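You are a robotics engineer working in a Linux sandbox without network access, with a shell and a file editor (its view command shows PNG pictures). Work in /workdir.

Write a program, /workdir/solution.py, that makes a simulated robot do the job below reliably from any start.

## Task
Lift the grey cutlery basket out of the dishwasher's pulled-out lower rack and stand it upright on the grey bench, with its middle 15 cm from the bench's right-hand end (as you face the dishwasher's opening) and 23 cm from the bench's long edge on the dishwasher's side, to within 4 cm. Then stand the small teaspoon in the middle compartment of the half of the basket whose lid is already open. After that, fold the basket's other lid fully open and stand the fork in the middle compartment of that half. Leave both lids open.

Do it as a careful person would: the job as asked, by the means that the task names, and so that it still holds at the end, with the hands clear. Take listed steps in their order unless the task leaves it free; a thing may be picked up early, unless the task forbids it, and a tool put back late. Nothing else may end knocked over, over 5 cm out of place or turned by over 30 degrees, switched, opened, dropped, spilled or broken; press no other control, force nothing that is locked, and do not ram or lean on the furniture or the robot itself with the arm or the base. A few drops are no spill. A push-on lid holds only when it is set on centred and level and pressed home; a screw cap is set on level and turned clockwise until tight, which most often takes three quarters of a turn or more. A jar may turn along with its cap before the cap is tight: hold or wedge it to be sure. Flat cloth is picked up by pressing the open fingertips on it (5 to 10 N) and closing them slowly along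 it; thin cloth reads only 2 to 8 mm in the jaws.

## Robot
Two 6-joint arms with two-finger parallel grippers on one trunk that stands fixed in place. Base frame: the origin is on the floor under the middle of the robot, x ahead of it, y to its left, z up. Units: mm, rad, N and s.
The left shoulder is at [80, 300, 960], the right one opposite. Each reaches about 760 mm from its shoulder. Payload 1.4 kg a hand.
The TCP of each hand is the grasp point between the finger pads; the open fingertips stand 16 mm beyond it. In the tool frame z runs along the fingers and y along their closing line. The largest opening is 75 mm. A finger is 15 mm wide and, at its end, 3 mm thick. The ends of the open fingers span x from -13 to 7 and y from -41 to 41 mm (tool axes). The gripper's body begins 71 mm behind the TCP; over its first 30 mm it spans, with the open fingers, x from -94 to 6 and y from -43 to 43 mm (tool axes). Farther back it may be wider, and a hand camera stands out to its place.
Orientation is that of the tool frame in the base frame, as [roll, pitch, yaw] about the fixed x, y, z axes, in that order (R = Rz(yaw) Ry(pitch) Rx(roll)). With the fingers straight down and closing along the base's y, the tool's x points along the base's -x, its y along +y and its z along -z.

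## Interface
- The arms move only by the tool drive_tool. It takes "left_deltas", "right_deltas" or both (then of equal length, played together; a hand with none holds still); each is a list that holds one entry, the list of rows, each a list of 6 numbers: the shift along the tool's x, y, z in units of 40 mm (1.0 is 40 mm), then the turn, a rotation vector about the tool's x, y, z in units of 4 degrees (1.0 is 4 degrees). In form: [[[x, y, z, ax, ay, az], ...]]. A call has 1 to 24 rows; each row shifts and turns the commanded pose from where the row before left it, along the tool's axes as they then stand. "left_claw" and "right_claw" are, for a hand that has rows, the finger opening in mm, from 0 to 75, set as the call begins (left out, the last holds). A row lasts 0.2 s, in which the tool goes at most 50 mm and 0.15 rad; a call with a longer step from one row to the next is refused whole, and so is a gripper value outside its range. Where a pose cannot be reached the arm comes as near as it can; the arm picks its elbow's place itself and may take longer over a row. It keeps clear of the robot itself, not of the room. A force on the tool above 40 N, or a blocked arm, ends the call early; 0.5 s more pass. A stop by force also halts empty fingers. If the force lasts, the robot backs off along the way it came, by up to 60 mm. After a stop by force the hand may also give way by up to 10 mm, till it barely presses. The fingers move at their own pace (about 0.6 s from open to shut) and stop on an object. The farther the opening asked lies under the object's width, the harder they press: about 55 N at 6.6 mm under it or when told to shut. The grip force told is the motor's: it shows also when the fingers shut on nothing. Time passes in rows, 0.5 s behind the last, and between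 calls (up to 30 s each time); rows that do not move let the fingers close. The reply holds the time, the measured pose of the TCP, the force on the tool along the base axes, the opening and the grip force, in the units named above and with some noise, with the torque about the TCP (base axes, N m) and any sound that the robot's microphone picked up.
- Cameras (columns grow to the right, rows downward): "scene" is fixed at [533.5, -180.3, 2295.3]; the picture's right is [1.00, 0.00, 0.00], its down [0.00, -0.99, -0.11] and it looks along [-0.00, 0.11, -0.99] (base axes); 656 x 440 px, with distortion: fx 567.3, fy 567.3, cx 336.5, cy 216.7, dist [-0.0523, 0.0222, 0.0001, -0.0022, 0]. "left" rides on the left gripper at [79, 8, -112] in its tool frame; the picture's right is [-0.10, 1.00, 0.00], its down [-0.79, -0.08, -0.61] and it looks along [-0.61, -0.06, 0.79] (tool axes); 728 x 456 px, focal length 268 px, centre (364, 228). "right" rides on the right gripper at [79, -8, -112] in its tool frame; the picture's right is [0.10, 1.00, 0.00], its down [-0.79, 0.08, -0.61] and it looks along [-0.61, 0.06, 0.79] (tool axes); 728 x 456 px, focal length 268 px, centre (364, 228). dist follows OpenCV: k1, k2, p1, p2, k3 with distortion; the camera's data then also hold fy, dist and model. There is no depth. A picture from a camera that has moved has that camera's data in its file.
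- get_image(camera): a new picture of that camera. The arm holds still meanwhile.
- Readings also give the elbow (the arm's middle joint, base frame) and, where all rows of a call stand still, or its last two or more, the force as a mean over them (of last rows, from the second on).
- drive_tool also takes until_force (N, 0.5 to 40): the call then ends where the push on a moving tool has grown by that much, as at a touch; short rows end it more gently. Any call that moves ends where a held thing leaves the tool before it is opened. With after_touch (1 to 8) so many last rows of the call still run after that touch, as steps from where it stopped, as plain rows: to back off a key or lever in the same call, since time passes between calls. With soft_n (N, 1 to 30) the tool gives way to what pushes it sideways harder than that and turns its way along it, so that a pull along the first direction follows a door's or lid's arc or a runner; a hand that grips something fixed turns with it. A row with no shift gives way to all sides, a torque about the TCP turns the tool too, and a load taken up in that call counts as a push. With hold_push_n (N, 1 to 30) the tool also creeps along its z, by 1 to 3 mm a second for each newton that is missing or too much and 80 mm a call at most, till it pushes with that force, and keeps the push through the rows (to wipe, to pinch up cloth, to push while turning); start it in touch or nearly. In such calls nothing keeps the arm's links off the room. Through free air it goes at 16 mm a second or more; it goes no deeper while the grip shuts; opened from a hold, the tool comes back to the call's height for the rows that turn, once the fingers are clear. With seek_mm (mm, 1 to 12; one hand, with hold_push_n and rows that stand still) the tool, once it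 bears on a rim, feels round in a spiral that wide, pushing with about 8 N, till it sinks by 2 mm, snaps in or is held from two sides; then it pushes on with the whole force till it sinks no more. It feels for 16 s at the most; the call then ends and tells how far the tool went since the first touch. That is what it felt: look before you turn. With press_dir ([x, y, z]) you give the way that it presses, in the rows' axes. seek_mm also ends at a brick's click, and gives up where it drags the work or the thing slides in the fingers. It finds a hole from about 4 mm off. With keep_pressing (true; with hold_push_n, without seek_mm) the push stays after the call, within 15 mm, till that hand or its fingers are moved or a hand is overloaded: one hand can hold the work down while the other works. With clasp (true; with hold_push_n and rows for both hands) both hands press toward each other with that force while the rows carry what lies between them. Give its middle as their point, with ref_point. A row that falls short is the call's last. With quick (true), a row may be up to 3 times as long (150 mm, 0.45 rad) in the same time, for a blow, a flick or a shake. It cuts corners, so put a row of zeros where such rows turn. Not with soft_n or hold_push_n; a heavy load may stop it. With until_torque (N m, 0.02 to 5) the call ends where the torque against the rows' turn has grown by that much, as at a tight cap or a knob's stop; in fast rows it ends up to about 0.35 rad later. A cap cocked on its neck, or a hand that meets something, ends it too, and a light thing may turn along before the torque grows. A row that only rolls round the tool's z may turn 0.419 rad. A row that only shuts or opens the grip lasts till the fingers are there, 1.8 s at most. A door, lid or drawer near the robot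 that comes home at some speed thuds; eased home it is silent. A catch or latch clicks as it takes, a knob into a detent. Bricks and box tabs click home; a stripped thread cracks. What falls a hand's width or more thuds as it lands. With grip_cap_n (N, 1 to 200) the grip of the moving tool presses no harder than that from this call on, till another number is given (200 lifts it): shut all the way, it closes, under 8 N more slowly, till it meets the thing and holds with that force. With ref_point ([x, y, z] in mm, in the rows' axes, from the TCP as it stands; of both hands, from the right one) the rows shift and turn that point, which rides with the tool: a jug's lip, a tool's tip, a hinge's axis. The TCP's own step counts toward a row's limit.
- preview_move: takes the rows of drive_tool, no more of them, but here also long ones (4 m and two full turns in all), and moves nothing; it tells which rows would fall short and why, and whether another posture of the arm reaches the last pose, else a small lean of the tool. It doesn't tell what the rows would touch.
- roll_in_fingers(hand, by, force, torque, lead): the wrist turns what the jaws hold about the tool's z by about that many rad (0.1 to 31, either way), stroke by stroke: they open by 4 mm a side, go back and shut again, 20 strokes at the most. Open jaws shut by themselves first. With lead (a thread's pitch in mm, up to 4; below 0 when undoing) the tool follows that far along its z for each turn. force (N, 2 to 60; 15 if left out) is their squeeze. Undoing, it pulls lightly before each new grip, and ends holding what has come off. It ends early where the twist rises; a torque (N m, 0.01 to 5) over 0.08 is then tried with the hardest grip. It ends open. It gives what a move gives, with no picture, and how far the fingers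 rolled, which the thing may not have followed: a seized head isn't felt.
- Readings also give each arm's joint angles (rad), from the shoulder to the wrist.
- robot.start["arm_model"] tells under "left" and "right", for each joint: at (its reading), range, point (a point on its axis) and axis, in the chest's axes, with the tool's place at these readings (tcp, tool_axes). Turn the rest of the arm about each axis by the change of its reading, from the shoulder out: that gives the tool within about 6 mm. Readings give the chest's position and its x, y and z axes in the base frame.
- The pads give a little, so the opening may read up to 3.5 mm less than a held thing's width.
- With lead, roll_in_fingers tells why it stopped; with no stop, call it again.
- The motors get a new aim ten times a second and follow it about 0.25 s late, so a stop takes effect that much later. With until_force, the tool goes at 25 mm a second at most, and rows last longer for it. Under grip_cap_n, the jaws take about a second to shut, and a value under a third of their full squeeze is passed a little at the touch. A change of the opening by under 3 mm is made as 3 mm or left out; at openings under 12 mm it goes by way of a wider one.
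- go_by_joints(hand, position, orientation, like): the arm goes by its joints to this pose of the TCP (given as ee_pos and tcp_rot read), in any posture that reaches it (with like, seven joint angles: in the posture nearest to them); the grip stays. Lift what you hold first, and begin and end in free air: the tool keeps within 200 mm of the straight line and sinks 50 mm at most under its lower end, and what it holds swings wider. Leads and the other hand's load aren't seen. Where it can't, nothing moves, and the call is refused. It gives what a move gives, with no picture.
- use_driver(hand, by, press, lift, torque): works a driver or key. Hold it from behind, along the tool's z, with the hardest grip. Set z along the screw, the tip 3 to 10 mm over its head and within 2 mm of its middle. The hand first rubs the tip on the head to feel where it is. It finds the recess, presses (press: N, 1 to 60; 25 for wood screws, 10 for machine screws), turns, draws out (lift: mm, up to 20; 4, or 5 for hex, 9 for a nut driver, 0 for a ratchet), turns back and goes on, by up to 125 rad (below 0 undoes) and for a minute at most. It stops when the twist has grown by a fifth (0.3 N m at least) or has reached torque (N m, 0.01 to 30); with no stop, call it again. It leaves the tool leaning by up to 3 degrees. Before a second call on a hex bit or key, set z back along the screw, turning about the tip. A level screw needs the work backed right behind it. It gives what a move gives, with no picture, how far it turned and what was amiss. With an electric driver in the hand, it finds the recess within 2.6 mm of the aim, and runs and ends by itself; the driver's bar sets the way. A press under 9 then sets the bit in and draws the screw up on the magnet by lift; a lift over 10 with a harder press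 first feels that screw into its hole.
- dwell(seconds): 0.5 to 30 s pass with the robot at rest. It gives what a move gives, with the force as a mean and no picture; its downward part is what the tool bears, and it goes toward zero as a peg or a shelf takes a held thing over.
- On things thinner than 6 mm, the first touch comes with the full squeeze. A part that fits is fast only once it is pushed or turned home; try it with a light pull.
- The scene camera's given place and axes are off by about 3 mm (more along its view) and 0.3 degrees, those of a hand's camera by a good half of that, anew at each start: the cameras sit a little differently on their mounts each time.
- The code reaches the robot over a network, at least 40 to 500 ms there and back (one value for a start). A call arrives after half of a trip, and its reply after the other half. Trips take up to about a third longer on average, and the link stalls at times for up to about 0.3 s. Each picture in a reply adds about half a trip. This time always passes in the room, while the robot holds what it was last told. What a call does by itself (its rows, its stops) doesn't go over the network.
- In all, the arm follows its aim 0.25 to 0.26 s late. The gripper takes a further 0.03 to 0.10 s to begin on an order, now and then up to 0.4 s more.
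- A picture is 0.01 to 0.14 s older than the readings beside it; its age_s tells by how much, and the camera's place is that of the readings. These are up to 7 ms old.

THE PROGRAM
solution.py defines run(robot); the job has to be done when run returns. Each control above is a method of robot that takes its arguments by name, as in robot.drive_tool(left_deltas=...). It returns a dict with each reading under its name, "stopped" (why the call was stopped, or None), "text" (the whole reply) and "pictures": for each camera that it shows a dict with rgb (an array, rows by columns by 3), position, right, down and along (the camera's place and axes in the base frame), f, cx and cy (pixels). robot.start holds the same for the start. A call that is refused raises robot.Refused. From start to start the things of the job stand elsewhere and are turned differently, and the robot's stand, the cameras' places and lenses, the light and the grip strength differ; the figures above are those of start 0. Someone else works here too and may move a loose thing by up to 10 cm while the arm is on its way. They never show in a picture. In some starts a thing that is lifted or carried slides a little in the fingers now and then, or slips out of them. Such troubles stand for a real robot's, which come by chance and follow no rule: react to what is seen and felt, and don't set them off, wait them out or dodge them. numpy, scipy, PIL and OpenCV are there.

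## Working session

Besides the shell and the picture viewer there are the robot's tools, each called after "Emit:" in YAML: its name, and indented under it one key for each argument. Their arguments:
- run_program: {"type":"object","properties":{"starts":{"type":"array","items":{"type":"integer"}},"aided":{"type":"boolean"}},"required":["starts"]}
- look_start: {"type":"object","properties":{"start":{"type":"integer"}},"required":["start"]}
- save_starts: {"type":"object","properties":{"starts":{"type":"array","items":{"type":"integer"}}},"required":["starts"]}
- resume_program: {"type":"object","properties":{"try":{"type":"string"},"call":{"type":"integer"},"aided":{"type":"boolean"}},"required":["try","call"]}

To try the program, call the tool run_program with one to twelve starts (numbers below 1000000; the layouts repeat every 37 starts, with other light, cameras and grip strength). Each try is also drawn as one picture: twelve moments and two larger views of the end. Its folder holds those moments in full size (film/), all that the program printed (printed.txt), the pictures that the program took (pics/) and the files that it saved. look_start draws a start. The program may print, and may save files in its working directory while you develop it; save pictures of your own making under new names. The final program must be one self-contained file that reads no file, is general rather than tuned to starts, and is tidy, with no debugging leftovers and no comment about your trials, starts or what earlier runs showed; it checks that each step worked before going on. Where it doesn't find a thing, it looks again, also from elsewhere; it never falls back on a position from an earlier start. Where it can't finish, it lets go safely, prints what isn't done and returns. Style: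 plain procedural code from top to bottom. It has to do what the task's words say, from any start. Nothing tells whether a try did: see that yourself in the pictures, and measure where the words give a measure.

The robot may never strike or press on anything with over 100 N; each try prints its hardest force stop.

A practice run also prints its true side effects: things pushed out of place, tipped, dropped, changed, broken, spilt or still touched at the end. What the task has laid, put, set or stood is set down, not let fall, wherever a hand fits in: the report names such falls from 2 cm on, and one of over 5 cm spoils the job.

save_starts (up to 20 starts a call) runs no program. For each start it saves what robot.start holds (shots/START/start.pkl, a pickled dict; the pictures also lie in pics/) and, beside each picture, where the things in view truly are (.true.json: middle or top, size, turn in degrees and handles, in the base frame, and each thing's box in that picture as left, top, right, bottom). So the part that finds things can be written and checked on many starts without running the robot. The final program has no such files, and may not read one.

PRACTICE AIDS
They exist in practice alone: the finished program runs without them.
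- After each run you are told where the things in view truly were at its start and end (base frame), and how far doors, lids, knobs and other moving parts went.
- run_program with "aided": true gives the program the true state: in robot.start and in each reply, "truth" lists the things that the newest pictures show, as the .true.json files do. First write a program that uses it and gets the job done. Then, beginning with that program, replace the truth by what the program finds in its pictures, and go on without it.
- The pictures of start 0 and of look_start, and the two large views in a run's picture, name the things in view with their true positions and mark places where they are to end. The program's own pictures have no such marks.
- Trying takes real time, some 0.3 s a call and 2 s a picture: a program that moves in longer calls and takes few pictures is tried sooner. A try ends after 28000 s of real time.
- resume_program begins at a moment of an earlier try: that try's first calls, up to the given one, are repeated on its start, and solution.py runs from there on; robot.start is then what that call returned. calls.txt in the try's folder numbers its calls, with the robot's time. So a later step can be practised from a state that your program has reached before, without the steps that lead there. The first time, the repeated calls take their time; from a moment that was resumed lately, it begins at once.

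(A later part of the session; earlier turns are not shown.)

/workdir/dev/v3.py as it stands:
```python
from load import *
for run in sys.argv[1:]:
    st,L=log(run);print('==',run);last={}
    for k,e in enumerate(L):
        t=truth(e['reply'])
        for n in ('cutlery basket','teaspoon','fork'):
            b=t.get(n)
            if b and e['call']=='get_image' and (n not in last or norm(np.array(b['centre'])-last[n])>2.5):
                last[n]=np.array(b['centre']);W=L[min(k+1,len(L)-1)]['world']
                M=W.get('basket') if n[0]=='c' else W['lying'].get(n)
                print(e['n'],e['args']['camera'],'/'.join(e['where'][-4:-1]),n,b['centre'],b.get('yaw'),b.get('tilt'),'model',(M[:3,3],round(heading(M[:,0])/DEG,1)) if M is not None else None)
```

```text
fork tracked [327.3 275.7 706.7] -175.03187323316223 0.3765266150998871
176 touch l t 303.3 p [378.6 280.6 721.2] err [-1.6  0.4  8.5] [0. 0. 0.] F [-3.4, 0.1, 8.1] open 50.0
sits [-51.5  -0.5  14.5] [-53.   0.  16.]
in hand 0.25 [-0.8  1.2 -0.3] [-0.3 -0.2  0.3]
basket off by [-1.8 14.1  0.1]
fork options 14r56/-56 14r64/-56 13r64/-72 13r74/-56 12r56/-72 10r48/-72u 10r56/-72u 10r56/-56u 10r48/-56u 10r64/-56u 10r64/-72u [22.9 30.  26.8 23.6 18.7 16.  19.8 25.2 25.9  9.1 15. ]
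fork seen [299.2 235.7 715.1] 124.29140918870017
fork tracked [297.3 233.8 715. ] 124.01644113121553 0.2945970756324342
217 touch r t 360.7 p [333.4 186.3 734.2] err [ 2.3  2.5 18.4] [ 0.9 -0.2  0.4] F [-4.8, -6.3, 6.0] open 50.2
sits [-59.6  -3.3  19.2] [-60.3   0.   18.8]
in hand 0.57 [-1.6  2.6  0. ] [ 0.  -0.   0.6]
basket seen [10.3  6.6 -1.2] [ 73.3 -63.1  23. ]
in hand 0.54 [-4.2 -0.1 -0.1] [ 0. -0. -0.]
basket seen [-0.8 -2.2  2.7] [ 72.  -99.6  24. ]
standing 13.378662109375 [ 58.5  -3.4 159.2] 0
basket seen [-1.4  0.2  1.3] [  64.7 -108.5   24. ]
235 foot [ 65.7  -8.6 130.2] r t 384.0 p [ 306.2 -143.6  993.1] err [-0.7  0.2 -1.2] [-0.1  0.1  0.2] F [-2.4, 0.7, -2.0] open 9.3
237 foot [66.  -7.  95.9] r t 386.3 p [ 307.7 -144.6  958.9] err [ 0.7 -0.7 -0.5] [ 0.1  0.1 -0.2] F [0.2, -1.6, 1.8] open 9.3
238 foot [ 65.  -10.9  57.8] r t 387.7 p [ 303.7 -143.2  920.8] err [-3.2  0.7  1.5] [0.3 0.1 0.1] F [-0.2, -2.3, 1.6] open 9.3
239 foot [ 64.2 -10.5  22.5] r t 389.1 p [ 304.4 -142.5  885.5] err [-2.5  1.4  1.1] [0.3 0.2 0.1] F [0.8, -1.3, 1.1] open 9.3
245 touch [57.2 -8.4  5.6] 26 r t 394.2 p [ 306.4 -139.3  868.5] err [-0.5  4.5  8.1] [ 1.4 -0.4  0.6] F [-0.3, -0.4, 3.6] open 9.3
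basket off by [-1.7 14.4  0.1]
basket seen [ 9.   7.1 -1.4] [ 74.7 -58.5  24. ]
lid 1 88.0 0.48945627 [234.6  -3.3 340.3]
basket off by [-1.3 14.3  0.1]
basket seen [4.8 4.8 1.5] [76.4 -1.5 24. ]
lid -1 90.25 0.64343506 [-251.1   15.7  342.4]
basket off by [-1.8 14.3  0.1]
Done.

start 3016: the program ran to its end; ended at 420 s after 244 calls; force stops 0; side effects: none; picture: runs/045_start3016/film.png
truly, at the start (base frame, mm): cutlery basket middle [696.0, -236.0, 946.0], turned 165.0 degrees; loading bench top [1000.0, 85.0, 710.0], turned -180.0 degrees; teaspoon middle [319.0, 130.0, 717.0], turned -177.0 degrees; right basket lid middle [649.0, -224.0, 965.0], turned to -0.0 degrees (shut 0.0, open 86.0); fork middle [360.0, 285.0, 721.0], turned 112.0 degrees; basket middle right well top [659.0, -226.0, 840.0], turned 165.0 degrees; steel dishwasher lower rack middle [710.0, -292.0, 880.0], slid to 525.0 (shut 0.0, open 525.0); left basket lid middle [710.0, -240.0, 1001.0], turned to 86.0 degrees (shut 0.0, open 86.0); steel dishwasher door middle [717.0, -266.0, 764.0], turned to 90.0 degrees (shut 0.0, open 90.0)
truly, at the end (base frame, mm): cutlery basket middle [329.0, -45.0, 819.0], turned -105.0 degrees; loading bench top [1000.0, 85.0, 710.0], turned -180.0 degrees; teaspoon middle [341.0, -16.0, 782.0], turned 81.0 degrees; basket middle left well top [339.0, -7.0, 713.0], turned -105.0 degrees; right basket lid middle [325.0, -59.0, 874.0], turned to 86.0 degrees (shut 0.0, open 86.0); fork middle [319.0, -70.0, 811.0], turned 81.0 degrees; basket middle right well top [319.0, -82.0, 713.0], turned -105.0 degrees; left basket lid middle [333.0, -31.0, 874.0], turned to 86.0 degrees (shut 0.0, open 86.0)
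truly, parts that move: right basket lid turns from 0 (shut) to 86 (open) degrees: -0 at the start, -0 to 86 on the way, 86 at the end; steel dishwasher lower rack slides from 0 (shut) to 525 (open) mm: 525 at the start, 525 to 525 on the way, 525 at the end; left basket lid turns from 0 (shut) to 86 (open) degrees: 86 at the start, 81.7 to 86 on the way, 86 at the end; steel dishwasher door turns from 0 (shut) to 90 (open) degrees: 90 at the start, 90 to 90 on the way, 90 at the end; steel dishwasher tablet cover slides from 0 (shut) to 66 (open) mm: 66 at the start, 66 to 66 on the way, 66 at the end; steel dishwasher cover release key slides from 0 (shut) to 2 (open) mm: -0 at the start, -0 to -0 on the way, -0 at the end
3 914.3] err [-1.3 -1.   0.5] [ 0.4 -0.   0. ] F [-1.0, -2.7, 2.3] open 0.0
basket off by [-0.7  7.1 -0.1]
basket seen [ 1.7  7.3 -3.2] [ 62.6 -91.2  24. ]
lid 1 85.75 0.44047076 [261.7  18.6 307.4]
basket off by [-0.7  7.3 -0.1]
fork options 14r64/-56 13r64/-72 13r56/-72 13r56/-56 13r74/-56 10r48/-56u 10r64/-56u 10r48/-72u 10r56/-56u [-255.2 -255.2  -62.5  -91.  -255.2 -255.2 -255.2 -255.2 -255.2]
relay fork 21.758262634277344 left [389.  164.4 710. ] 0.1000000000000065 [-0.1  0.  -1. ] 0.0
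fork seen [361.1 287.2 711.5] 110.41510280919886
fork tracked [362.  288.1 710.2] 111.53200834001943 0.3571209760156622
172 touch l t 305.2 p [372.1 263.9 725.4] err [ 0.7 -0.3  8. ] [-0.2 -0.1  0.1] F [-3.2, 0.7, 11.4] open 49.9
sits [-26.3  -0.6  15.2] [-25.7   0.   17.2]
in hand 0.45 [ 1.9 -0.6 -0.2] [ 0.1  0.  -0.5]
basket off by [-0.7  7.2 -0.1]
fork options 14r64/-56 13r64/-72 13r56/-72 13r56/-56 13r74/-56 10r48/-56u 10r64/-56u 10r48/-72u 10r56/-56u [ 22.2   7.8 -11.2   4.8  20.9  -4.9  11.1 -20.9   1.7]
fork seen [385.7 166.6 714. ] 1.4019560955402925
fork tracked [384.  168.9 714.8] 1.3086526718142126 0.2678384925436021
204 touch r t 358.6 p [324.5 168.9 732.8] err [0.8 1.4 5.2] [-0.  -0.5  0. ] F [-3.1, -11.0, 4.2] open 49.9
sits [-59.5   1.3  18. ] [-60.3   0.   18.8]
in hand 0.6 [1.1 0.3 0.3] [-0.  -0.1 -0.4]
basket seen [ 3.   6.  -2.2] [ 74.3 -64.6  23. ]
in hand 0.43 [-8.3  1.  -0.1] [-0.3  0.1  0.6]
basket seen [-3.  -0.2  0.5] [  72.2 -125.    24. ]
standing 13.468109130859375 [ 60.    1.1 157.9] 0
basket seen [ 0.2 -3.   1. ] [  65.  -130.2   24. ]
222 foot [ 63.    0.8 134.3] r t 382.2 p [ 314.5 -106.2  993.4] err [0.6 0.4 0.5] [-0.3  0.  -0.3] F [3.7, 0.6, 0.0] open 9.4
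224 foot [62.6 -0.  98.4] r t 384.5 p [ 313.8 -106.7  957.5] err [-0.1 -0.1 -0.4] [ 0.1  0.1 -0.3] F [0.1, -0.5, 2.1] open 9.4
225 foot [64.7 -1.1 58.3] r t 386.0 p [ 312.6 -108.1  917.4] err [-1.3 -1.4 -0.5] [-0.1  0.4 -0.5] F [-4.5, 0.7, -0.8] open 9.4
226 foot [64.6 -1.1 22.3] r t 387.4 p [ 312.8 -108.   881.4] err [-1.1 -1.3 -1.5] [-0.1  0.6 -0.3] F [-1.4, -0.3, 3.4] open 9.4
231 touch [56.7  3.6 10.4] 26 r t 391.4 p [ 316.3 -104.8  869.3] err [2.4 1.9 6.5] [ 1.2 -0.5  0.2] F [-0.2, -1.0, 4.6] open 9.4
basket off by [-1.2  7.3 -0. ]
basket seen [ 3.3  6.5 -2.2] [ 79.  -64.5  24. ]
lid 1 86.5 0.37354463 [230.1   4.6 340.5]
basket off by [-1.1  7.3 -0. ]
basket seen [4.2 9.8 1.7] [ 80.6 -20.9  24. ]
lid -1 91.75 0.69598705 [-204.8   10.1  356.7]
basket off by [-1.2  7.3 -0. ]
Done.

start 3017: the program ran to its end; ended at 817 s after 395 calls; force stops 0; side effects: none; picture: runs/045_start3017/film.png
truly, at the start (base frame, mm): cutlery basket middle [696.0, -236.0, 946.0], turned 165.0 degrees; loading bench top [1000.0, 85.0, 710.0], turned -180.0 degrees; teaspoon middle [566.0, 270.0, 717.0], turned 33.0 degrees; right basket lid middle [649.0, -224.0, 965.0], turned to -0.0 degrees (shut 0.0, open 86.0); fork middle [263.0, 344.0, 721.0], turned -84.0 degrees; basket middle right well top [659.0, -226.0, 840.0], turned 165.0 degrees; steel dishwasher lower rack middle [710.0, -292.0, 880.0], slid to 525.0 (shut 0.0, open 525.0); left basket lid middle [710.0, -240.0, 1001.0], turned to 86.0 degrees (shut 0.0, open 86.0); steel dishwasher door middle [717.0, -266.0, 764.0], turned to 90.0 degrees (shut 0.0, open 90.0)
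truly, at the end (base frame, mm): cutlery basket middle [329.0, -33.0, 819.0], turned -105.0 degrees; loading bench top [1000.0, 85.0, 710.0], turned -180.0 degrees; teaspoon middle [329.0, 2.0, 781.0], turned 49.0 degrees; basket middle left well top [339.0, 4.0, 713.0], turned -105.0 degrees; right basket lid middle [325.0, -48.0, 874.0], turned to 86.0 degrees (shut 0.0, open 86.0); fork middle [322.0, -70.0, 809.0], turned -105.0 degrees; basket middle right well top [319.0, -71.0, 713.0], turned -105.0 degrees; left basket lid middle [333.0, -19.0, 874.0], turned to 86.0 degrees (shut 0.0, open 86.0)
truly, parts that move: right basket lid turns from 0 (shut) to 86 (open) degrees: -0 at the start, -0 to 86 on the way, 86 at the end; steel dishwasher lower rack slides from 0 (shut) to 525 (open) mm: 525 at the start, 524.9 to 525 on the way, 524.9 at the end; left basket lid turns from 0 (shut) to 86 (open) degrees: 86 at the start, 78.5 to 86 on the way, 86 at the end; steel dishwasher door turns from 0 (shut) to 90 (open) degrees: 90 at the start, 90 to 90 on the way, 90 at the end; steel dishwasher tablet cover slides from 0 (shut) to 66 (open) mm: 66 at the start, 66 to 66 on the way, 66 at the end; steel dishwasher cover release key slides from 0 (shut) to 2 (open) mm: -0 at the start, -0 to -0 on the way, -0 at the end

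295 swept r t 623.8 p [320.6 -67.4 906.9] err [-1.1  0.2  0.6] [ 0.3 -0.7  0.1] F [-2.2, -3.4, 2.5] open 0.0
basket off by [-3.1 18.3  0.1]
basket seen [ 4.2 12.5  1.8] [ 72.5 -98.9  24. ]
lid 1 87.25 0.6462796 [225.4  -1.8 281.8]
basket off by [-3.2 18.3  0.1]
fork options 13r64/-72 13r64/-56 13r56/-56 13r56/-72 12r74/-56 10r56/-56u 10r48/-56u 10r56/-72u 10r48/-72u [-255.2 -255.2 -255.2 -255.2 -255.2 -255.2 -255.2 -255.2 -255.2]
relay fork 23.545293977423352 left [431.7 177.9 710. ] -5.000000000000009 [ 0.  0. -1.] 0.0
fork seen [260.5 346.1 711.9] -83.81180529160754
fork tracked [261.1 348.7 709.3] -84.4685628299745 0.37993021475112393
317 touch l t 677.9 p [253.2 407.3 726.1] err [-2.2 -0.1  6.8] [0.7 0.6 0.1] F [-3.3, -3.7, 20.9] open 50.0
sits [-59.1  -2.2  16.8] [-59.   0.  16.]
in hand 0.0 [-0. -0.  0.] [-0.  0. -0.]
basket off by [-3.3 18.3  0.1]
fork options 13r64/-72 13r64/-56 13r56/-56 13r56/-72 12r74/-56 10r56/-56u 10r48/-72u 10r48/-56u 10r56/-72u [  17.2   12.6   23.5   19.  -255.2 -255.2   17.7   13.5    1.3]
fork seen [431.6 178.6 709.6] -4.880524915241266
fork tracked [427.4 180.  711.2] -4.591269709438552 0.3321290480684862
355 touch r t 746.5 p [364.2 188.2 731.4] err [-1.   3.1  7.3] [ 0.3 -0.3  0.6] F [-0.8, -5.0, 3.2] open 49.7
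sits [-63.7   3.1  20.2] [-62.5   0.   18.9]
in hand 0.57 [ 0.  -1.   0.1] [-0.2 -0.1 -1.2]
basket seen [6.1 8.2 1.3] [  68. -136.   23.]
in hand 0.37 [-8.2  0.   0.7] [-0.4 -0.2 -1.2]
basket seen [1.8 1.6 1.8] [ 79.5 -75.7  24. ]
standing 13.42791748046875 [ 53.2  -2.8 166.9] 0
basket seen [-1.3  1.7  1.8] [ 69.5 -86.3  24. ]
373 foot [ 69.3  -2.7 128.3] r t 774.3 p [ 307.8  -88.8 1001.2] err [ 0.7  0.7 -0.8] [-0.4  0.2  0.2] F [3.1, 1.9, 2.3] open 9.4
374 foot [68.7 -1.8 94.8] r t 776.0 p [307.2 -88.9 967.7] err [0.2 0.5 0.8] [-0.2 -0.3  0.3] F [1.7, 0.8, 1.9] open 9.4
375 foot [69.2 -2.  54.8] r t 777.8 p [307.2 -89.1 927.7] err [0.2 0.4 0.7] [-0.3 -0.2  0.2] F [-1.6, -0.1, 2.2] open 9.4
376 foot [69.6 -2.3 20.3] r t 779.3 p [306.6 -89.3 893.2] err [-0.5  0.2  1.2] [-0.3 -0.2  0.2] F [0.5, -1.3, 4.0] open 9.4
382 touch [61.8  1.6  2.5] 26 r t 785.5 p [309.8 -85.9 875.4] err [2.7 3.6 7.4] [ 0.9 -1.1  0.7] F [-2.9, -1.3, 5.0] open 9.4
basket off by [-3.3 18.3  0.1]
basket seen [ 5.1 11.3  1.6] [ 77.2 -52.4  24. ]
lid 1 86.5 0.42138985 [238.9 -19.1 357.6]
basket off by [-3.1 18.3  0.1]
basket seen [13.6 10.2  2.7] [78.5 13.2 24. ]
lid -1 88.0 0.775018 [-179.5  -11.4  343.1]
basket off by [-3.1 18.2  0.1]
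Done.

start 3018: the program ran to its end; ended at 535 s after 320 calls; force stops 0; side effects: none; picture: runs/045_start3018/film.png
truly, at the start (base frame, mm): cutlery basket middle [696.0, -236.0, 946.0], turned 165.0 degrees; loading bench top [1000.0, 85.0, 710.0], turned -180.0 degrees; teaspoon middle [476.0, 231.0, 717.0], turned -117.0 degrees; right basket lid middle [649.0, -224.0, 965.0], turned to -0.0 degrees (shut 0.0, open 86.0); fork middle [309.0, 191.0, 721.0], turned 81.0 degrees; basket middle right well top [659.0, -226.0, 840.0], turned 165.0 degrees; steel dishwasher lower rack middle [710.0, -292.0, 880.0], slid to 525.0 (shut 0.0, open 525.0); left basket lid middle [710.0, -240.0, 1001.0], turned to 86.0 degrees (shut 0.0, open 86.0); steel dishwasher door middle [717.0, -266.0, 764.0], turned to 90.0 degrees (shut 0.0, open 90.0)
truly, at the end (base frame, mm): cutlery basket middle [329.0, -49.0, 819.0], turned -105.0 degrees; loading bench top [1000.0, 85.0, 710.0], turned -180.0 degrees; teaspoon middle [327.0, -17.0, 782.0], turned 66.0 degrees; basket middle left well top [339.0, -11.0, 713.0], turned -105.0 degrees; right basket lid middle [326.0, -63.0, 874.0], turned to 86.0 degrees (shut 0.0, open 86.0); fork middle [324.0, -84.0, 810.0], turned -104.0 degrees; basket middle right well top [319.0, -87.0, 713.0], turned -105.0 degrees; left basket lid middle [333.0, -35.0, 874.0], turned to 86.0 degrees (shut 0.0, open 86.0)
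truly, parts that move: right basket lid turns from 0 (shut) to 86 (open) degrees: -0 at the start, -0 to 86 on the way, 86 at the end; steel dishwasher lower rack slides from 0 (shut) to 525 (open) mm: 525 at the start, 525 to 525 on the way, 525 at the end; left basket lid turns from 0 (shut) to 86 (open) degrees: 86 at the start, 85.8 to 86 on the way, 86 at the end; steel dishwasher door turns from 0 (shut) to 90 (open) degrees: 90 at the start, 90 to 90 on the way, 90 at the end; steel dishwasher tablet cover slides from 0 (shut) to 66 (open) mm: 66 at the start, 66 to 66 on the way, 66 at the end; steel dishwasher cover release key slides from 0 (shut) to 2 (open) mm: -0 at the start, -0 to -0 on the way, -0 at the end
7.3]
213 swept r t 374.6 p [309.8 -90.7 905. ] err [-0.8 -2.  -4.8] [-0.9  0.4 -0.1] F [-0.8, -0.6, -1.0] open 0.0
basket off by [-5.1  5.2  0.1]
basket seen [-0.1  2.5 13.1] [ 60.1 -66.   24. ]
lid 1 88.0 0.5978045 [264.9   7.3 297.3]
basket off by [-5.2  5.2  0.1]
fork options 13r64/-72 13r64/-56 13r56/-72 13r56/-56 12r74/-56 10r56/-56u 10r56/-72u 10r48/-72u 10r48/-56u 9r64/-56u [-180.2 -183.8 -182.  -185.7 -184.2  -39.5  -37.8  -38.8  -38.8  -40.6]
relay fork 13.778244018554688 left [286.2 240.6 710. ] 124.90000000000002 [-0.6  0.  -0.8] 0.0
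fork seen [314.9 191.7 711.5] 81.34467760610737
fork tracked [314.2 196.7 710.5] 81.48637700565074 0.3437116419783212
235 touch l t 417.5 p [307.3 153.7 730.5] err [-0.3  1.   6.6] [-0.6  0.2  0. ] F [-4.3, 2.3, 12.2] open 49.9
sits [-43.6   0.4  20.1] [-44.6   0.   15.5]
in hand 0.52 [5.1 1.1 0.1] [-0.2  0.1  0.2]
basket off by [-5.2  5.2  0.1]
fork options 13r64/-72 13r64/-56 13r56/-72 13r56/-56 12r74/-56 10r56/-56u 10r56/-72u 10r48/-72u 10r48/-56u 9r64/-56u [ 3.4 13.7 -4.6  5.7 18.2  6.9 -3.4 -7.7  2.6  1.2]
fork seen [269.7 236.9 708.3] 124.6283072564208
fork tracked [269.  240.4 706.3] 123.45636307361949 0.34995532957805675
279 touch r t 473.5 p [302.5 194.1 719.6] err [ 1.8  1.7 13.1] [ 0.7 -0.4  0.2] F [-4.4, -6.2, 4.3] open 50.2
sits [-57.1  -2.4  13.3] [-57.5   0.   18.1]
in hand 0.58 [-0.3  2.7 -0.4] [0.3 0.2 0.4]
basket seen [-0.3  4.2 11.8] [ 68.8 -77.3  23. ]
in hand 0.65 [-3.8  0.1 -0.4] [-0.1  0.   0.2]
standing 13.53460693359375 [ 58.6  -1.3 158. ] 0
basket seen [-1.  -5.8  1.8] [ 72.2 -76.9  23. ]
298 foot [ 59.4   0.7 119.1] r t 497.9 p [ 309.8 -105.6  993. ] err [ 0.6 -0.1 -0.1] [-0.1  0.2 -0.1] F [0.3, 0.1, 2.7] open 9.0
299 foot [58.   2.3 84.2] r t 499.3 p [ 310.4 -105.4  958. ] err [ 1.2  0.1 -0.1] [ 0.2 -0.2 -0.1] F [-0.3, -0.5, 1.3] open 9.0
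300 foot [57.2  4.7 45.2] r t 500.9 p [ 312.4 -105.3  919. ] err [3.3 0.2 0.8] [ 0.2 -0.4  0. ] F [0.4, -0.5, 3.6] open 9.0
301 foot [55.4  5.6  8.3] r t 502.3 p [ 313.2 -104.1  882.1] err [ 4.   1.4 -1. ] [ 0.4 -0.5  0.1] F [-0.3, -0.4, 1.1] open 9.0
307 touch [50.4  7.7 -9.4] 26 r t 507.0 p [ 313.4 -102.4  864.3] err [4.3 3.1 5.2] [ 1.3 -1.6  1.2] F [-1.6, -0.2, 6.9] open 9.0
basket off by [-4.9  5.2  0.1]
basket seen [-1.   4.7 11.4] [ 78.6 -69.9  24. ]
lid 1 85.75 0.4797917 [232.8   3.3 325. ]
basket off by [-5.1  5.3  0.1]
basket seen [13.4  6.3  4.3] [80.1  3.5 24. ]
lid -1 89.5 0.7676969 [-185.6    0.5  329.9]
basket off by [-5.   5.2  0.1]
Done.

start 3020: the program ran to its end; ended at 623 s after 362 calls; force stops 0; side effects: none; picture: runs/045_start3020/film.png
truly, at the start (base frame, mm): cutlery basket middle [361.0, -695.0, 946.0], turned 120.0 degrees; loading bench top [803.0, -682.0, 710.0], turned 135.0 degrees; teaspoon middle [547.0, -156.0, 717.0], turned -123.0 degrees; right basket lid middle [336.0, -653.0, 965.0], turned to -0.0 degrees (shut 0.0, open 86.0); fork middle [419.0, 12.0, 721.0], turned 76.0 degrees; left basket lid middle [368.0, -707.0, 1001.0], turned to 86.0 degrees (shut 0.0, open 86.0); steel dishwasher lower rack middle [331.0, -744.0, 880.0], slid to 525.0 (shut 0.0, open 525.0); steel dishwasher door middle [354.0, -731.0, 764.0], turned to 90.0 degrees (shut 0.0, open 90.0); steel dishwasher tablet cover middle [552.0, -584.0, 814.0], slid to 66.0 (shut 0.0, open 66.0)
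truly, at the end (base frame, mm): cutlery basket middle [253.0, -280.0, 819.0], turned 0.0 degrees; loading bench top [803.0, -682.0, 710.0], turned 135.0 degrees; teaspoon middle [209.0, -270.0, 779.0], turned -107.0 degrees; right basket lid middle [267.0, -280.0, 874.0], turned to 86.0 degrees (shut 0.0, open 86.0); fork middle [309.0, -296.0, 801.0], turned 96.0 degrees; basket middle right well top [292.0, -280.0, 713.0], turned 0.0 degrees; left basket lid middle [238.0, -280.0, 874.0], turned to 86.0 degrees (shut 0.0, open 86.0)
truly, parts that move: right basket lid turns from 0 (shut) to 86 (open) degrees: -0 at the start, -0 to 86 on the way, 86 at the end; left basket lid turns from 0 (shut) to 86 (open) degrees: 86 at the start, 78.7 to 86 on the way, 86 at the end; steel dishwasher lower rack slides from 0 (shut) to 525 (open) mm: 525 at the start, 525 to 525 on the way, 525 at the end; steel dishwasher door turns from 0 (shut) to 90 (open) degrees: 90 at the start, 90 to 90 on the way, 90 at the end; steel dishwasher tablet cover slides from 0 (shut) to 66 (open) mm: 66 at the start, 66 to 66 on the way, 66 at the end; steel dishwasher cover release key slides from 0 (shut) to 2 (open) mm: -0 at the start, -0 to -0 on the way, -0 at the end
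8  35.  170.3] 0
293 foot [ 45.5  -5.6 129.4] l t 477.9 p [ 305.6 -251.3 1004.9] err [-0.1 -0.7 -0.4] [ 0.2 -0.2  0.2] F [7.7, -9.3, 2.7] open 9.7
296 foot [45.2 -4.3 94.4] l t 481.0 p [ 306.  -250.1  969.8] err [ 0.3  0.5 -0.5] [ 0.2  0.1 -0. ] F [-0.4, 0.6, -0.5] open 9.7
297 foot [45.7 -6.2 57.3] l t 482.4 p [ 306.5 -251.7  932.6] err [ 0.8 -1.1  2.3] [ 0.1  0.1 -0.1] F [1.5, -1.3, 2.2] open 9.7
298 foot [45.4 -6.8 21.8] l t 483.7 p [ 306.2 -252.4  897.2] err [ 0.5 -1.8  1.9] [ 0.1  0.1 -0.1] F [-0.3, 1.0, 1.8] open 9.7
304 touch [ 46.8 -10.1   3.6] 26 l t 488.5 p [ 306.7 -253.8  878.5] err [ 1.  -3.1  7.2] [-0.7 -0.3 -0.3] F [0.7, -0.5, 2.9] open 9.7
basket off by [17.2 25.7  0. ]
basket seen [5.8 5.  3.8] [94.9 18.4 24. ]
lid 1 86.5 0.47508264 [130.6 229.2 400.2]
basket off by [17.3 25.7 -0. ]
Setback: the right arm falls short
   at call 317 t 518.3 ['check_the_end', 'open_lid', 'measure_lid', 'measure_basket', 'look_from', 'travel', 'drive']
basket off by [17.4 25.7  0. ]
basket seen [ 2.7 -3.   3.4] [48.   2.5 23. ]
lid 1 85.0 0.55266887 [ 84.3 246.6 190. ]
basket off by [17.6 25.4 -0. ]
Setback: the right arm falls short
   at call 326 t 541.1 ['check_the_end', 'open_lid', 'measure_lid', 'measure_basket', 'look_from', 'travel', 'drive']
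basket off by [17.3 25.7  0. ]
basket seen [0.4 7.6 0.1] [  99.5 -152.2   24. ]
lid 1 88.0 0.06803053 [ -6.1 -77.8 382.7]
Setback: the lid is not to be seen clearly
   at call 330 t 548.2 ['check_the_end', 'open_lid', 'measure_lid']
basket off by [17.2 25.7  0. ]
basket seen [-3.4 -1.9 -7.7] [ 93.8 -33.1  21. ]
lid 1 22.75 0.15088032 [ 40.4 -64.7 410.8]
Setback: the lid is not to be seen clearly
   at call 335 t 559.6 ['check_the_end', 'open_lid', 'measure_lid']
basket off by [17.3 25.8  0. ]
basket seen [ 7.9  8.8 -0.5] [ 80.5 -13.1  23. ]
lid 1 88.0 0.6415897 [222.8 225.9 160.6]
basket off by [17.4 25.7  0. ]
Setback: the right arm falls short
   at call 345 t 587.1 ['check_the_end', 'open_lid', 'measure_lid', 'measure_basket', 'look_from', 'travel', 'drive']
basket off by [17.3 25.7  0. ]
Setback: the right arm falls short
   at call 349 t 596.9 ['check_the_end', 'open_lid', 'measure_lid', 'measure_basket', 'look_from', 'travel', 'drive']
basket off by [17.4 25.7 -0. ]
basket seen [4.7 4.4 0.7] [93.4 84.6 24. ]
lid 1 86.5 0.6699241 [199.6 228.5 357.3]
basket off by [17.1 25.3  0. ]
basket seen [-0.1  6.8  1.4] [ 71.7 -94.2  24. ]
lid -1 88.75 0.5499923 [-214.7  -38.7  356.2]
basket off by [17.2 25.5  0. ]
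Done.
```

```bash
cd /workdir && cut -c1-230 runs/045_start3011/printed.txt | sed -n 18,140p; python3 dev/v3.py 45:3011 | head -40
```

```text
34 foot miss [-11.   -8.3  75.2] r t 90.7 p [335.4 -33.8 996.9] err [  0.1  -2.3 -10.2] [-1.6  3.  -0.7] F [0.9, -0.4, 1.2] open 12.8
35 foot miss [-10.6  -7.6  30.8] r t 92.0 p [335.8 -33.1 952.5] err [  0.4  -1.6 -10.1] [-1.6  3.  -0.7] F [0.1, -0.7, 0.0] open 12.8
44 touch r t 100.4 p [337.  -30.8 930.6] err [1.7 0.7 4. ] [ 0.7  0.9 -0.2] F [-2.2, -3.0, 7.5] open 12.8
45 righted r t 102.3 p [333.4 -52.2 926.2] err [3.7 1.3 6.9] [1.  0.4 0.2] F [0.7, 2.5, 3.5] open 13.2
47 let go r t 105.0 p [334.3 -51.8 926.9] err [0.9 0.4 0.6] [-0.   0.4  0.2] F [-2.5, 0.3, 1.0] open 36.0
basket off by [4.5 5.  0.1]
basket off by [4.5 5.  0.1]
basket seen [-0.7  5.3  2. ] [ 72.5 -12.1  24. ]
lid -1 91.75 0.71912885 [-233.1  -36.2  334.8]
basket off by [4.7 4.9 0.1]
teaspoon options 12l64/-48 12l56/-48 10l74/-48 [-160.8 -161.6 -163.2]
relay teaspoon 36.0 left [465.3 215.8 710. ] -89.7 [ 0.6  0.  -0.8] 0.0
teaspoon seen [512.9 183.4 717.9] -39.868150689520036
teaspoon tracked [510.3 188.8 717.4] -39.68943477565617 0.2165409788332549
73 touch l t 157.7 p [463.2 226.2 726.7] err [-1.3 -0.5  7.8] [-0.1  0.2 -0.4] F [-5.5, 0.8, 10.3] open 49.8
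sits [-60.1  -1.2   9.3] [-59.4   0.   15.5]
Setback: the left hand does not hold the teaspoon: it is 0.0 mm open
   at call 74 t 159.2 ['stand_piece', 'move_piece', 'pick_up', 'take_hold', 'check_grip']
find teaspoon [529.1 171.3 710. ] [('teaspoon', np.float64(0.32), array([530., 176.])), ('teaspoon', np.float64(0.1), array([602., 112.]))]
basket off by [4.7 4.9 0.1]
teaspoon options 12l64/-48 12l56/-48 10l74/-48 [-162.  -162.9 -164.2]
relay teaspoon 36.0 left [465.3 215.8 710. ] -89.7 [ 0.6  0.  -0.8] 0.0
teaspoon seen [518.8 179.3 717.1] -39.799536073845886
teaspoon tracked [517.1 184.9 715.9] -39.54559227690077 0.2528903289306369
98 touch l t 217.9 p [469.9 222.6 726. ] err [-1.3 -0.1  8.5] [-0.3 -0.1 -0.2] F [-4.2, 1.1, 10.6] open 50.0
sits [-60.4  -0.9  10. ] [-59.4   0.   15.5]
Setback: the left hand does not hold the teaspoon: it is 0.0 mm open
   at call 99 t 219.4 ['stand_piece', 'move_piece', 'pick_up', 'take_hold', 'check_grip']
find teaspoon [188.5 322.3 710.1] [('fork', np.float64(0.31), array([257., 253.]))]
find teaspoon [ 351.3 -158.5  710. ] [('fork', np.float64(0.19), array([ 348., -152.])), ('fork', np.float64(0.18), array([ 257., -152.])), ('teaspoon', np.float64(0.16), array([ 436., -178.]))]
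find teaspoon [ 404.  -248.4  710. ] [('teaspoon', np.float64(0.21), array([ 418., -236.])), ('fork', np.float64(0.15), array([ 357., -207.])), ('teaspoon', np.float64(0.11), array([ 367., -178.])), ('fork', np.float64(0.11), arra
find teaspoon [ 417.6 -235.6  704.9] [('fork', np.float64(0.3), array([ 414., -264.])), ('fork', np.float64(0.17), array([ 351., -159.])), ('fork', np.float64(0.11), array([ 280., -227.])), ('teaspoon', np.float64(0.09), array([ 2
find teaspoon [270.5 169.8 710. ] [('teaspoon', np.float64(0.15), array([279., 236.]))]
find teaspoon [500.5 171.  710. ] [('teaspoon', np.float64(0.45), array([543., 165.])), ('teaspoon', np.float64(0.16), array([489.,  15.])), ('fork', np.float64(0.1), array([295., 234.])), ('teaspoon', np.float64(0.09), array([616
basket off by [4.7 4.9 0.1]
teaspoon options 12l64/-48 12l56/-48 10l74/-48 [-150.6 -151.6 -152.8]
relay teaspoon 36.0 left [465.3 215.8 710. ] -89.7 [ 0.7  0.  -0.7] 0.0
teaspoon seen [541.7 161.  711.9] -42.34017823378956
teaspoon tracked [539.8 161.9 711.2] -41.165839879075406 0.13421132694189253
135 touch l t 320.1 p [495.5 200.6 725.8] err [ 1.5 -1.4  6.1] [-0.1 -0.4  0.2] F [-5.9, 1.3, 7.4] open 50.0
sits [-58.9  -0.   14.7] [-60.9   0.   14.6]
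Setback: the left arm was stopped in row 7 (left hand): the held thing left the tool; the commanded pose is now the measured one
   at call 137 t 324.1 ['stand_piece', 'move_piece', 'pick_up', 'glide', 'drive']
find teaspoon [188.7 321.8 710. ] [('fork', np.float64(0.48), array([260., 255.])), ('teaspoon', np.float64(0.12), array([187., 320.]))]
find teaspoon [ 274.2 -142.4  710. ] [('teaspoon', np.float64(0.18), array([ 400., -206.])), ('teaspoon', np.float64(0.15), array([ 219., -133.])), ('fork', np.float64(0.14), array([ 224., -167.])), ('teaspoon', np.float64(0.11), 
find teaspoon [ 404.9 -249.3  710. ] [('fork', np.float64(0.24), array([ 432., -187.])), ('teaspoon', np.float64(0.15), array([ 319., -144.])), ('fork', np.float64(0.1), array([ 288., -168.]))]
find teaspoon [ 431.5 -186.9  728.5] [('fork', np.float64(0.23), array([ 429., -187.])), ('teaspoon', np.float64(0.17), array([ 376., -162.])), ('fork', np.float64(0.14), array([ 365., -228.])), ('fork', np.float64(0.13), array([ 
find teaspoon [ 428.5 -186.7  709.2] [('fork', np.float64(0.26), array([ 434., -178.])), ('teaspoon', np.float64(0.13), array([ 393., -261.])), ('fork', np.float64(0.11), array([ 272., -228.])), ('fork', np.float64(0.11), array([ 
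find teaspoon [270.5 169.8 710. ] [('fork', np.float64(0.39), array([261., 251.]))]
find teaspoon [500.5 171.  710. ] [('teaspoon', np.float64(0.23), array([529., 168.])), ('teaspoon', np.float64(0.22), array([488.,  28.])), ('fork', np.float64(0.1), array([305., 226.]))]
find teaspoon [529.3 168.3 716.7] [('teaspoon', np.float64(0.32), array([532., 171.])), ('teaspoon', np.float64(0.15), array([581., 114.])), ('teaspoon', np.float64(0.08), array([334., 201.]))]
basket off by [4.5 4.9 0.1]
teaspoon options 12l64/-48 12l56/-48 10l74/-48 [27.2 30.  18.4]
teaspoon seen [530.4 177.1 723.3] -72.69440992370568
teaspoon tracked [530.4 176.5 722.7] -71.55221556762943 0.26542405031899624
183 touch l t 438.1 p [514.4 225.6 726.6] err [ 0.6 -0.5  7.2] [ 0.   0.1 -0.1] F [-8.1, 0.7, 8.0] open 49.4
sits [-51.7   0.4   3.9] [-52.3   0.   18.8]
in hand 0.35 [-12.2  -0.1  -0. ] [-0.1 -0.  -1.6]
basket seen [-10.6 -14.6   3.2] [ 68.2 -13.7  23. ]
in hand 0.2 [-3.8  2.1 -0.1] [-0.2  0.1  2. ]
basket seen [ -0.6 -29.2   1.2] [69.   7.2 21. ]
standing 12.029205322265625 [-52.5  -3.9 136.5] 0
basket seen [  0.3 -37.1   3.1] [  61.3 -132.9   19. ]
205 foot [-101.3    0.9  135.3] l t 469.7 p [348.2   5.1 972.1] err [ 2.  -1.7  0.5] [-0.1 -0.1  0.3] F [3.5, -1.5, 1.8] open 8.4
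208 foot [-102.5   -1.5   99.5] l t 473.1 p [345.9   6.6 936.2] err [-0.2 -0.2 -0.3] [ 0.1 -0.1 -0.3] F [-2.3, 1.4, -1.2] open 8.4
209 foot [-103.2    0.9   61.5] l t 474.8 p [347.7   6.6 898.2] err [ 1.6 -0.2  1.7] [ 0.  -0.4 -0.3] F [3.3, -1.7, 0.8] open 8.4
210 foot [-94.4  11.6  38.1] l t 476.4 p [352.    0.1 874.7] err [ 5.8 -6.7 13.1] [-2.2 -2.1 -1.1] F [2.1, 0.2, 4.1] open 8.4
Setback: the teaspoon meets something on its way in
   at call 210 t 476.4 ['stand_piece', 'put_in_basket', 'lower_piece']
find teaspoon [537.8 189.8 710. ] [('teaspoon', np.float64(0.4), array([536., 191.])), ('teaspoon', np.float64(0.12), array([598.,  99.]))]
basket off by [ -19.9 -113.5    0.1]
shift 7 7 27.395277334996045 right [  0. -35. 205.] [ 0.   0.2 -1. ] room 9.7374267578125 [333.7 -39.9 722. ]
basket seen [-5.6 -4.1  1.4] [  85.6 -160.7   23. ]
lid shift 0.67661226 [-11.6  -2.7   1.3] [1.  1.2 1.9]
eye over lid [  -2.5 -145.   239.6]
232 at bar r t 539.8 p [ 273.3 -137.9  933.7] err [ 0.5 -0.6  0.8] [-0.2 -0.2  0.5] F [-1.2, 0.8, 2.2] open 50.0
233 holds r t 541.3 p [ 273.4 -137.8  932.9] err [ 0.6 -0.5 -0. ] [-0.3 -0.3  0.5] F [-1.6, 0.0, 1.9] open 18.6
235 hop r t 544.0 p [ 272.3 -136.   966.1] err [-0.5  1.3 -0.8] [ 0.   0.6 -0.1] F [0.1, -0.2, -5.2] open 18.6
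236 carried r t 547.1 p [289.3 -35.4 945.6] err [-2.2  0.6  0.8] [0.2 0.6 0.1] F [-5.1, -6.3, -5.0] open 18.6
237 carried r t 548.4 p [289.5 -22.1 945.7] err [-1.9  0.1  0.8] [ 0.3  0.7 -0. ] F [-0.4, -0.8, -2.4] open 18.6
242 touch 2.0 r t 553.1 p [290.6 -20.2 934.9] err [-0.8  2.   6. ] [ 0.4 -0.1 -0.4] F [3.4, 3.5, 3.8] open 18.6
basket off by [ 0.8 13.   0.1]
teaspoon options 12l64/-48 12l56/-48 10l74/-48 [30. 30. 30.]
teaspoon seen [538.4 190.9 711.2] -74.6994285258415
teaspoon tracked [538.1 193.  712.9] -74.25733460812032 0.295518312320295
266 touch l t 590.7 p [521.3 240.6 726.6] err [-3.3 -0.   5.6] [-0.7  0.3 -0.1] F [-7.1, -0.9, 6.9] open 49.8
sits [-50.4  -3.2  13.7] [-49.5   0.   18.1]
in hand 0.67 [ 2.1  0.6 -0.1] [ 0.1  0.1 -0.5]
basket seen [-2.1  6.8  0.2] [ 79.8 -26.8  23. ]
in hand 0.51 [-0.5  0.2 -0.2] [0.  0.1 0.5]
basket seen [ 2.2 -1.9  0.2] [90.1 71.8 24. ]
standing 11.67977237701416 [-51.   -2.8 136.9] 0
basket seen [ 2.2 -1.3  0.1] [94.3 59.9 24. ]
284 foot [-52.9   0.3 139.3] l t 617.1 p [342.7  12.9 971.1] err [-0.3 -0.2 -0.9] [-0.   0.1  0.1] F [-1.1, -0.2, -2.3] open 8.0
289 foot [-40.2  11.2 123.3] l t 622.4 p [345.5   5.9 955. ] err [ 2.5 -7.1 18. ] [-3.8 -1.8 -1.7] F [-1.0, 3.9, 20.4] open 8.0
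Setback: the teaspoon meets something on its way in
   at call 289 t 622.4 ['stand_piece', 'put_in_basket', 'lower_piece']
find teaspoon [481.5 191.3 710. ] [('teaspoon', np.float64(0.34), array([480., 195.])), ('fork', np.float64(0.09), array([562., 119.]))]
basket off by [-44.5  80.    0.1]
shift 5 5 22.499999999999993 left [  0.  35. 205.] [ 0.   0.5 -0.9] room 19.45928955078125 [333.7 -39.9 722. ]
basket seen [-0.8  3.5 -0.5] [95.4 41.1 18. ]
lid shift 0.28613427 [16.7 -4.8  0.1] [0.5 1.  1.1]
eye over lid [ -19.7 -124.2  190.2]
321 at bar l t 690.2 p [309.2  32.7 929.9] err [-1.3  0.8  2.9] [ 0.2 -0.1 -0. ] F [-0.8, -1.3, 1.4] open 49.6
322 holds l t 691.9 p [311.1  30.  928.7] err [ 0.5 -1.9  1.8] [-0.7 -0.1  0.1] F [-1.9, -0.9, 2.3] open 18.6
324 hop l t 694.1 p [309.9  32.  939.1] err [-0.6  0.1  0.2] [0.1 0.4 0.2] F [1.6, -2.7, -3.2] open 18.6
325 carried l t 697.4 p [353.9 -40.7 935. ] err [-2.6  1.9 -3.8] [0.5 0.8 0.3] F [-4.7, 8.4, -5.0] open 18.6
331 touch 3.7 l t 703.1 p [358.3 -44.1 931. ] err [ 1.8 -1.6  8.1] [-0.2 -0.8 -0.2] F [4.0, -5.9, 5.6] open 18.6
basket off by [ 7.5 10.   0.1]
teaspoon options 12l64/-48 12l56/-48 10l74/-48 [ 9.4 15.5 -0.5]
teaspoon seen [486.9 196.8 709.8] -62.15284780784104
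teaspoon tracked [486.6 198.2 710.9] -61.0308055979571 0.2742765587406871
353 touch l t 737.1 p [461.1 244.9 725.8] err [ 0.9 -1.   6. ] [-0.7 -0.1 -0.3] F [-4.4, 0.0, 6.4] open 49.6
sits [-53.2   0.3  14.8] [-54.5   0.   18.9]
in hand 0.45 [ 1.1  1.6 -0.1] [-0.2 -0.1 -1.2]
basket seen [-0.2  4.8  1.4] [84.  16.3 24. ]
in hand 0.24 [-15.3   5.   -0.1] [0.2 0.1 3. ]
basket seen [ 0.6  1.2 -0.4] [81.9 25.  24. ]
standing 12.457763671875 [-54.5  -7.3 138.5] 0
basket seen [-0.7 -3.2 -1.3] [83.1 28.9 24. ]
369 foot [-53.8   4.2 136.6] l t 763.9 p [346.2  14.5 972.7] err [-0.6  0.  -0.9] [ 0.1  0.1 -0.4] F [-2.6, 2.2, -2.3] open 0.6
374 foot [-55.7   0.7  99.4] l t 769.2 p [344.6  15.9 935.5] err [-2.2  1.4 -3.1] [ 0.6  0.6 -0.3] F [1.8, -0.7, -1.3] open 0.0
375 foot [-57.2   5.5  61.5] l t 771.0 p [347.8  16.3 897.5] err [ 1.   1.8 -1.1] [ 0.4 -0.4 -0. ] F [-0.3, 0.2, 1.5] open 0.6
== 45:3011
3 scene get_bearings/survey/look_from_above cutlery basket [696.0, -236.0, 946.0] 165.0 0 model (array([ 700.8, -237.4,  837.3]), np.float64(165.4))
3 scene get_bearings/survey/look_from_above teaspoon [522.0, 174.0, 717.0] -40.0 0 model None
3 scene get_bearings/survey/look_from_above fork [261.0, 250.0, 721.0] 146.0 0 model None
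30 scene place_basket/set_basket_down/sight_held_basket cutlery basket [336.0, -25.0, 1023.0] -103.0 9 model (array([ 695.3, -231.4,  835.7]), np.float64(165.1))
33 scene place_basket/set_basket_down/sight_held_basket cutlery basket [334.0, -34.0, 949.0] -105.0 9 model (array([ 695.3, -231.4,  835.7]), np.float64(165.1))
51 scene place_basket/find_basket/look_from_above cutlery basket [335.0, -44.0, 819.0] -105.0 0 model (array([336.2, -44.9, 710.1]), np.float64(-105.1))
78 scene find_missing_pieces/find_piece/look_from_above teaspoon [528.0, 171.0, 717.0] -40.0 0 model None
103 scene find_missing_pieces/find_piece/look_from_above teaspoon [541.0, 158.0, 717.0] -42.0 18 model None
141 scene find_missing_pieces/find_piece/look_from_above teaspoon [531.0, 163.0, 718.0] -71.0 176 model None
188 left stand_piece/pick_up/sight_held_piece teaspoon [530.0, 174.0, 764.0] -72.0 152 model None
191 left poise_piece/measure_basket/look_from cutlery basket [326.0, -65.0, 819.0] -107.0 0 model (array([325.7, -59.5, 713.2]), np.float64(-105.7))
191 left poise_piece/measure_basket/look_from teaspoon [338.0, -6.0, 940.0] -115.0 72 model None
194 left put_in_basket/poise_piece/sight_held_piece cutlery basket [318.0, -102.0, 819.0] -108.0 0 model (array([325. , -88.7, 714.4]), np.float64(-105.9))
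194 left put_in_basket/poise_piece/sight_held_piece teaspoon [331.0, -32.0, 958.0] -95.0 46 model None
200 left stand_piece/put_in_basket/poise_piece cutlery basket [310.0, -158.0, 819.0] -116.0 0 model (array([325. , -88.7, 714.4]), np.float64(-105.9))
200 left stand_piece/put_in_basket/poise_piece teaspoon [331.0, -93.0, 954.0] -94.0 33 model None
220 scene find_missing_pieces/find_piece/look_from_above teaspoon [536.0, 185.0, 718.0] -72.0 176 model None
247 scene place_basket/find_basket/look_from_above cutlery basket [332.0, -36.0, 819.0] -105.0 0 model (array([332.5, -36.9, 710.1]), np.float64(-105.1))
270 left stand_piece/pick_up/sight_held_piece teaspoon [538.0, 187.0, 791.0] -75.0 175 model None
273 left poise_piece/measure_basket/look_from teaspoon [361.0, 87.0, 873.0] 131.0 92 model None
275 left put_in_basket/poise_piece/sight_held_piece teaspoon [346.0, 38.0, 941.0] 33.0 93 model None
279 left stand_piece/put_in_basket/poise_piece teaspoon [343.0, 11.0, 926.0] 29.0 92 model None
308 scene find_missing_pieces/find_piece/look_from_above cutlery basket [288.0, 30.0, 819.0] -95.0 0 model (array([332.5, -31.7, 710.4]), np.float64(-105.9))
308 scene find_missing_pieces/find_piece/look_from_above teaspoon [481.0, 190.0, 717.0] -63.0 13 model None
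318 left place_basket/shift_basket/sight_lid cutlery basket [288.0, 16.0, 819.0] -93.0 0 model (array([286.4,  33.6, 709.6]), np.float64(-94.8))
336 scene place_basket/find_basket/look_from_above cutlery basket [338.0, -39.0, 819.0] -106.0 0 model (array([339.2, -39.9, 710.1]), np.float64(-105.6))
357 left stand_piece/pick_up/sight_held_piece teaspoon [486.0, 194.0, 789.0] -64.0 19 model None
360 left poise_piece/measure_basket/look_from teaspoon [345.0, 61.0, 957.0] 80.0 65 model None
362 left put_in_basket/poise_piece/sight_held_piece teaspoon [346.0, 24.0, 936.0] 26.0 96 model None
366 left stand_piece/put_in_basket/poise_piece teaspoon [345.0, 2.0, 926.0] 30.0 96 model None
390 scene place_basket/find_basket/look_from_above cutlery basket [224.0, 299.0, 1034.0] -3.0 12 model (array([254.7, 375.1, 710. ]), np.float64(177.6))
390 scene place_basket/find_basket/look_from_above teaspoon [199.0, 299.0, 1001.0] 155.0 90 model None
394 scene place_basket/find_basket/look_from_above teaspoon [198.0, 303.0, 1002.0] 156.0 86 model None
```

View /workdir/runs/045_start3011/film.png

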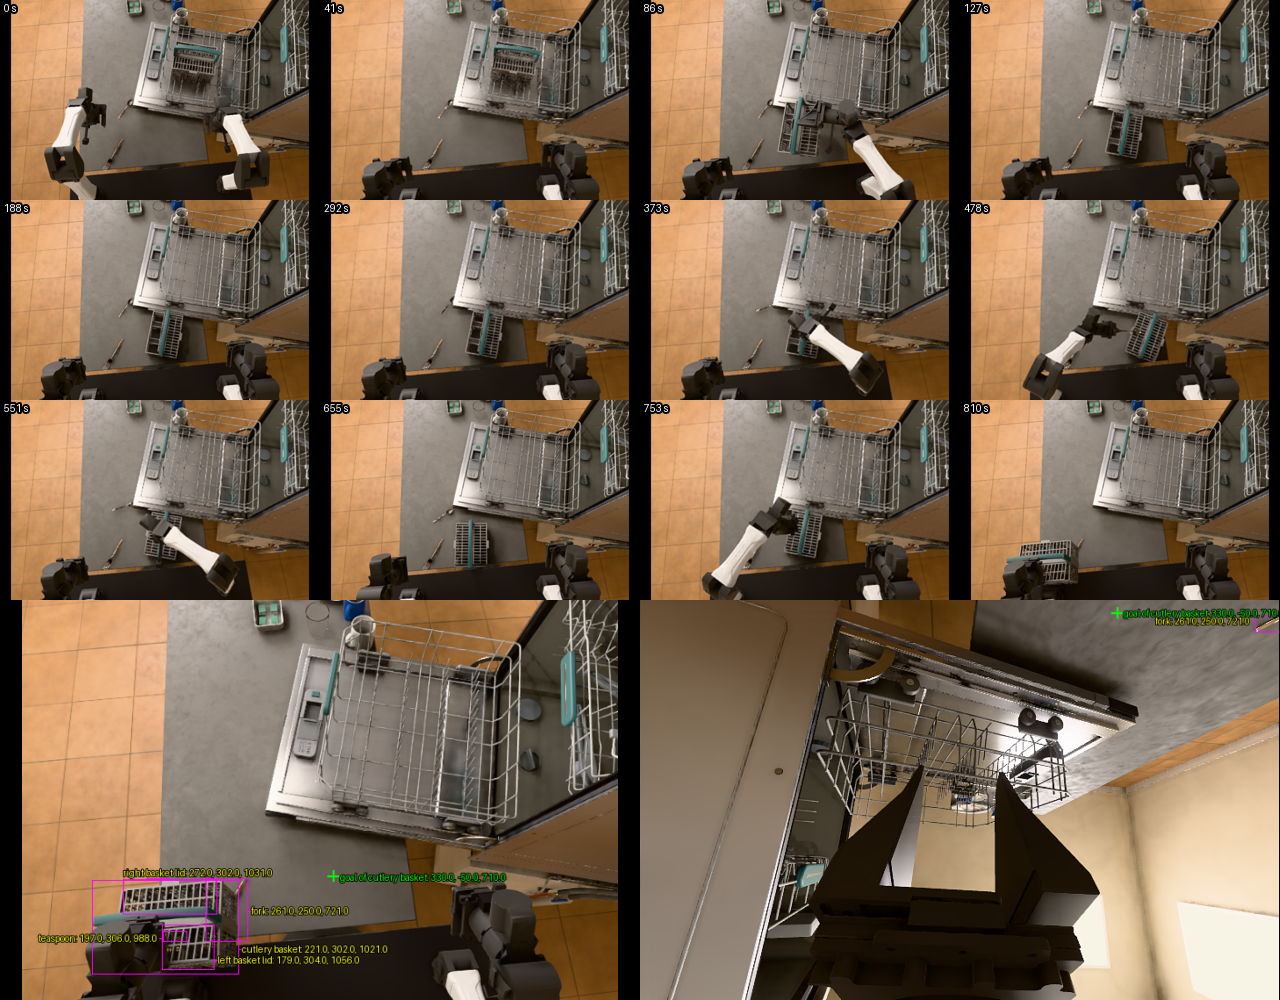

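```bash
cd /workdir && grep -h -A8 "^slide" runs/045_*/printed.txt | cut -c1-200; grep -c Setback runs/045_*/printed.txt; grep -h "Setback\|slipped" runs/04[45]_*/printed.txt | cut -c1-90 | sed 's/[0-9.]\+/N/g' | sort | uniq -c | sort -rn
```

```text
runs/045_start3002/printed.txt:2
runs/045_start3007/printed.txt:2
runs/045_start3010/printed.txt:2
runs/045_start3011/printed.txt:13
runs/045_start3012/printed.txt:2
runs/045_start3013/printed.txt:0
runs/045_start3014/printed.txt:1
runs/045_start3015/printed.txt:0
runs/045_start3016/printed.txt:0
runs/045_start3017/printed.txt:5
runs/045_start3018/printed.txt:2
runs/045_start3020/printed.txt:7
     11 Setback: the left arm was stopped in row N (left hand): the held thing left the tool; the 
     10 Setback: the teaspoon is out of reach
      7 Setback: the left hand does not hold the teaspoon: it is N mm open
      5 Setback: the teaspoon is not where it was
      5 Setback: the teaspoon is not to be seen on the bench
      5 Setback: the left arm has not come where it was sent
      4 Setback: the right arm falls short
      4 Setback: the lid is not to be seen clearly
      4     if not isinstance(trouble, (Setback, WORLD['robot']NRefused)) or _SEENNcount(_SEEN[-N]
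      3 Setback: the fork cannot be taken that way
      2 Setback: the teaspoon meets something on its way in
      2 Setback: the left hand does not see the basket where it was
      2 <run_path>NSetback: the teaspoon is out of reach
      2     raise Setback('the %s is out of reach' % name)
      1 The teaspoon slipped out of the fingers on its way into the compartmentN
      1 Setback: the right hand does not hold the basket: it is N mm open
      1 Setback: the left arm was stopped in row N (left hand): the held thing left the tool; the
      1 Setback: the left arm was stopped in row N (left hand): the force on the tool passed its l
      1 Setback: the basket does not stand at its place
      1 N slipped [-N    N  -N] l t N p [N  -N N] err [N N N] [N N N] 
      1 <run_path>NSetback: the teaspoon is not to be seen on the bench
      1 <run_path>NSetback: the left arm has not come where it was sent
      1     raise Setback('the %s is not to be seen on the bench' % name)
      1     raise Setback('the %s arm has not come where it was sent' % hand)
```

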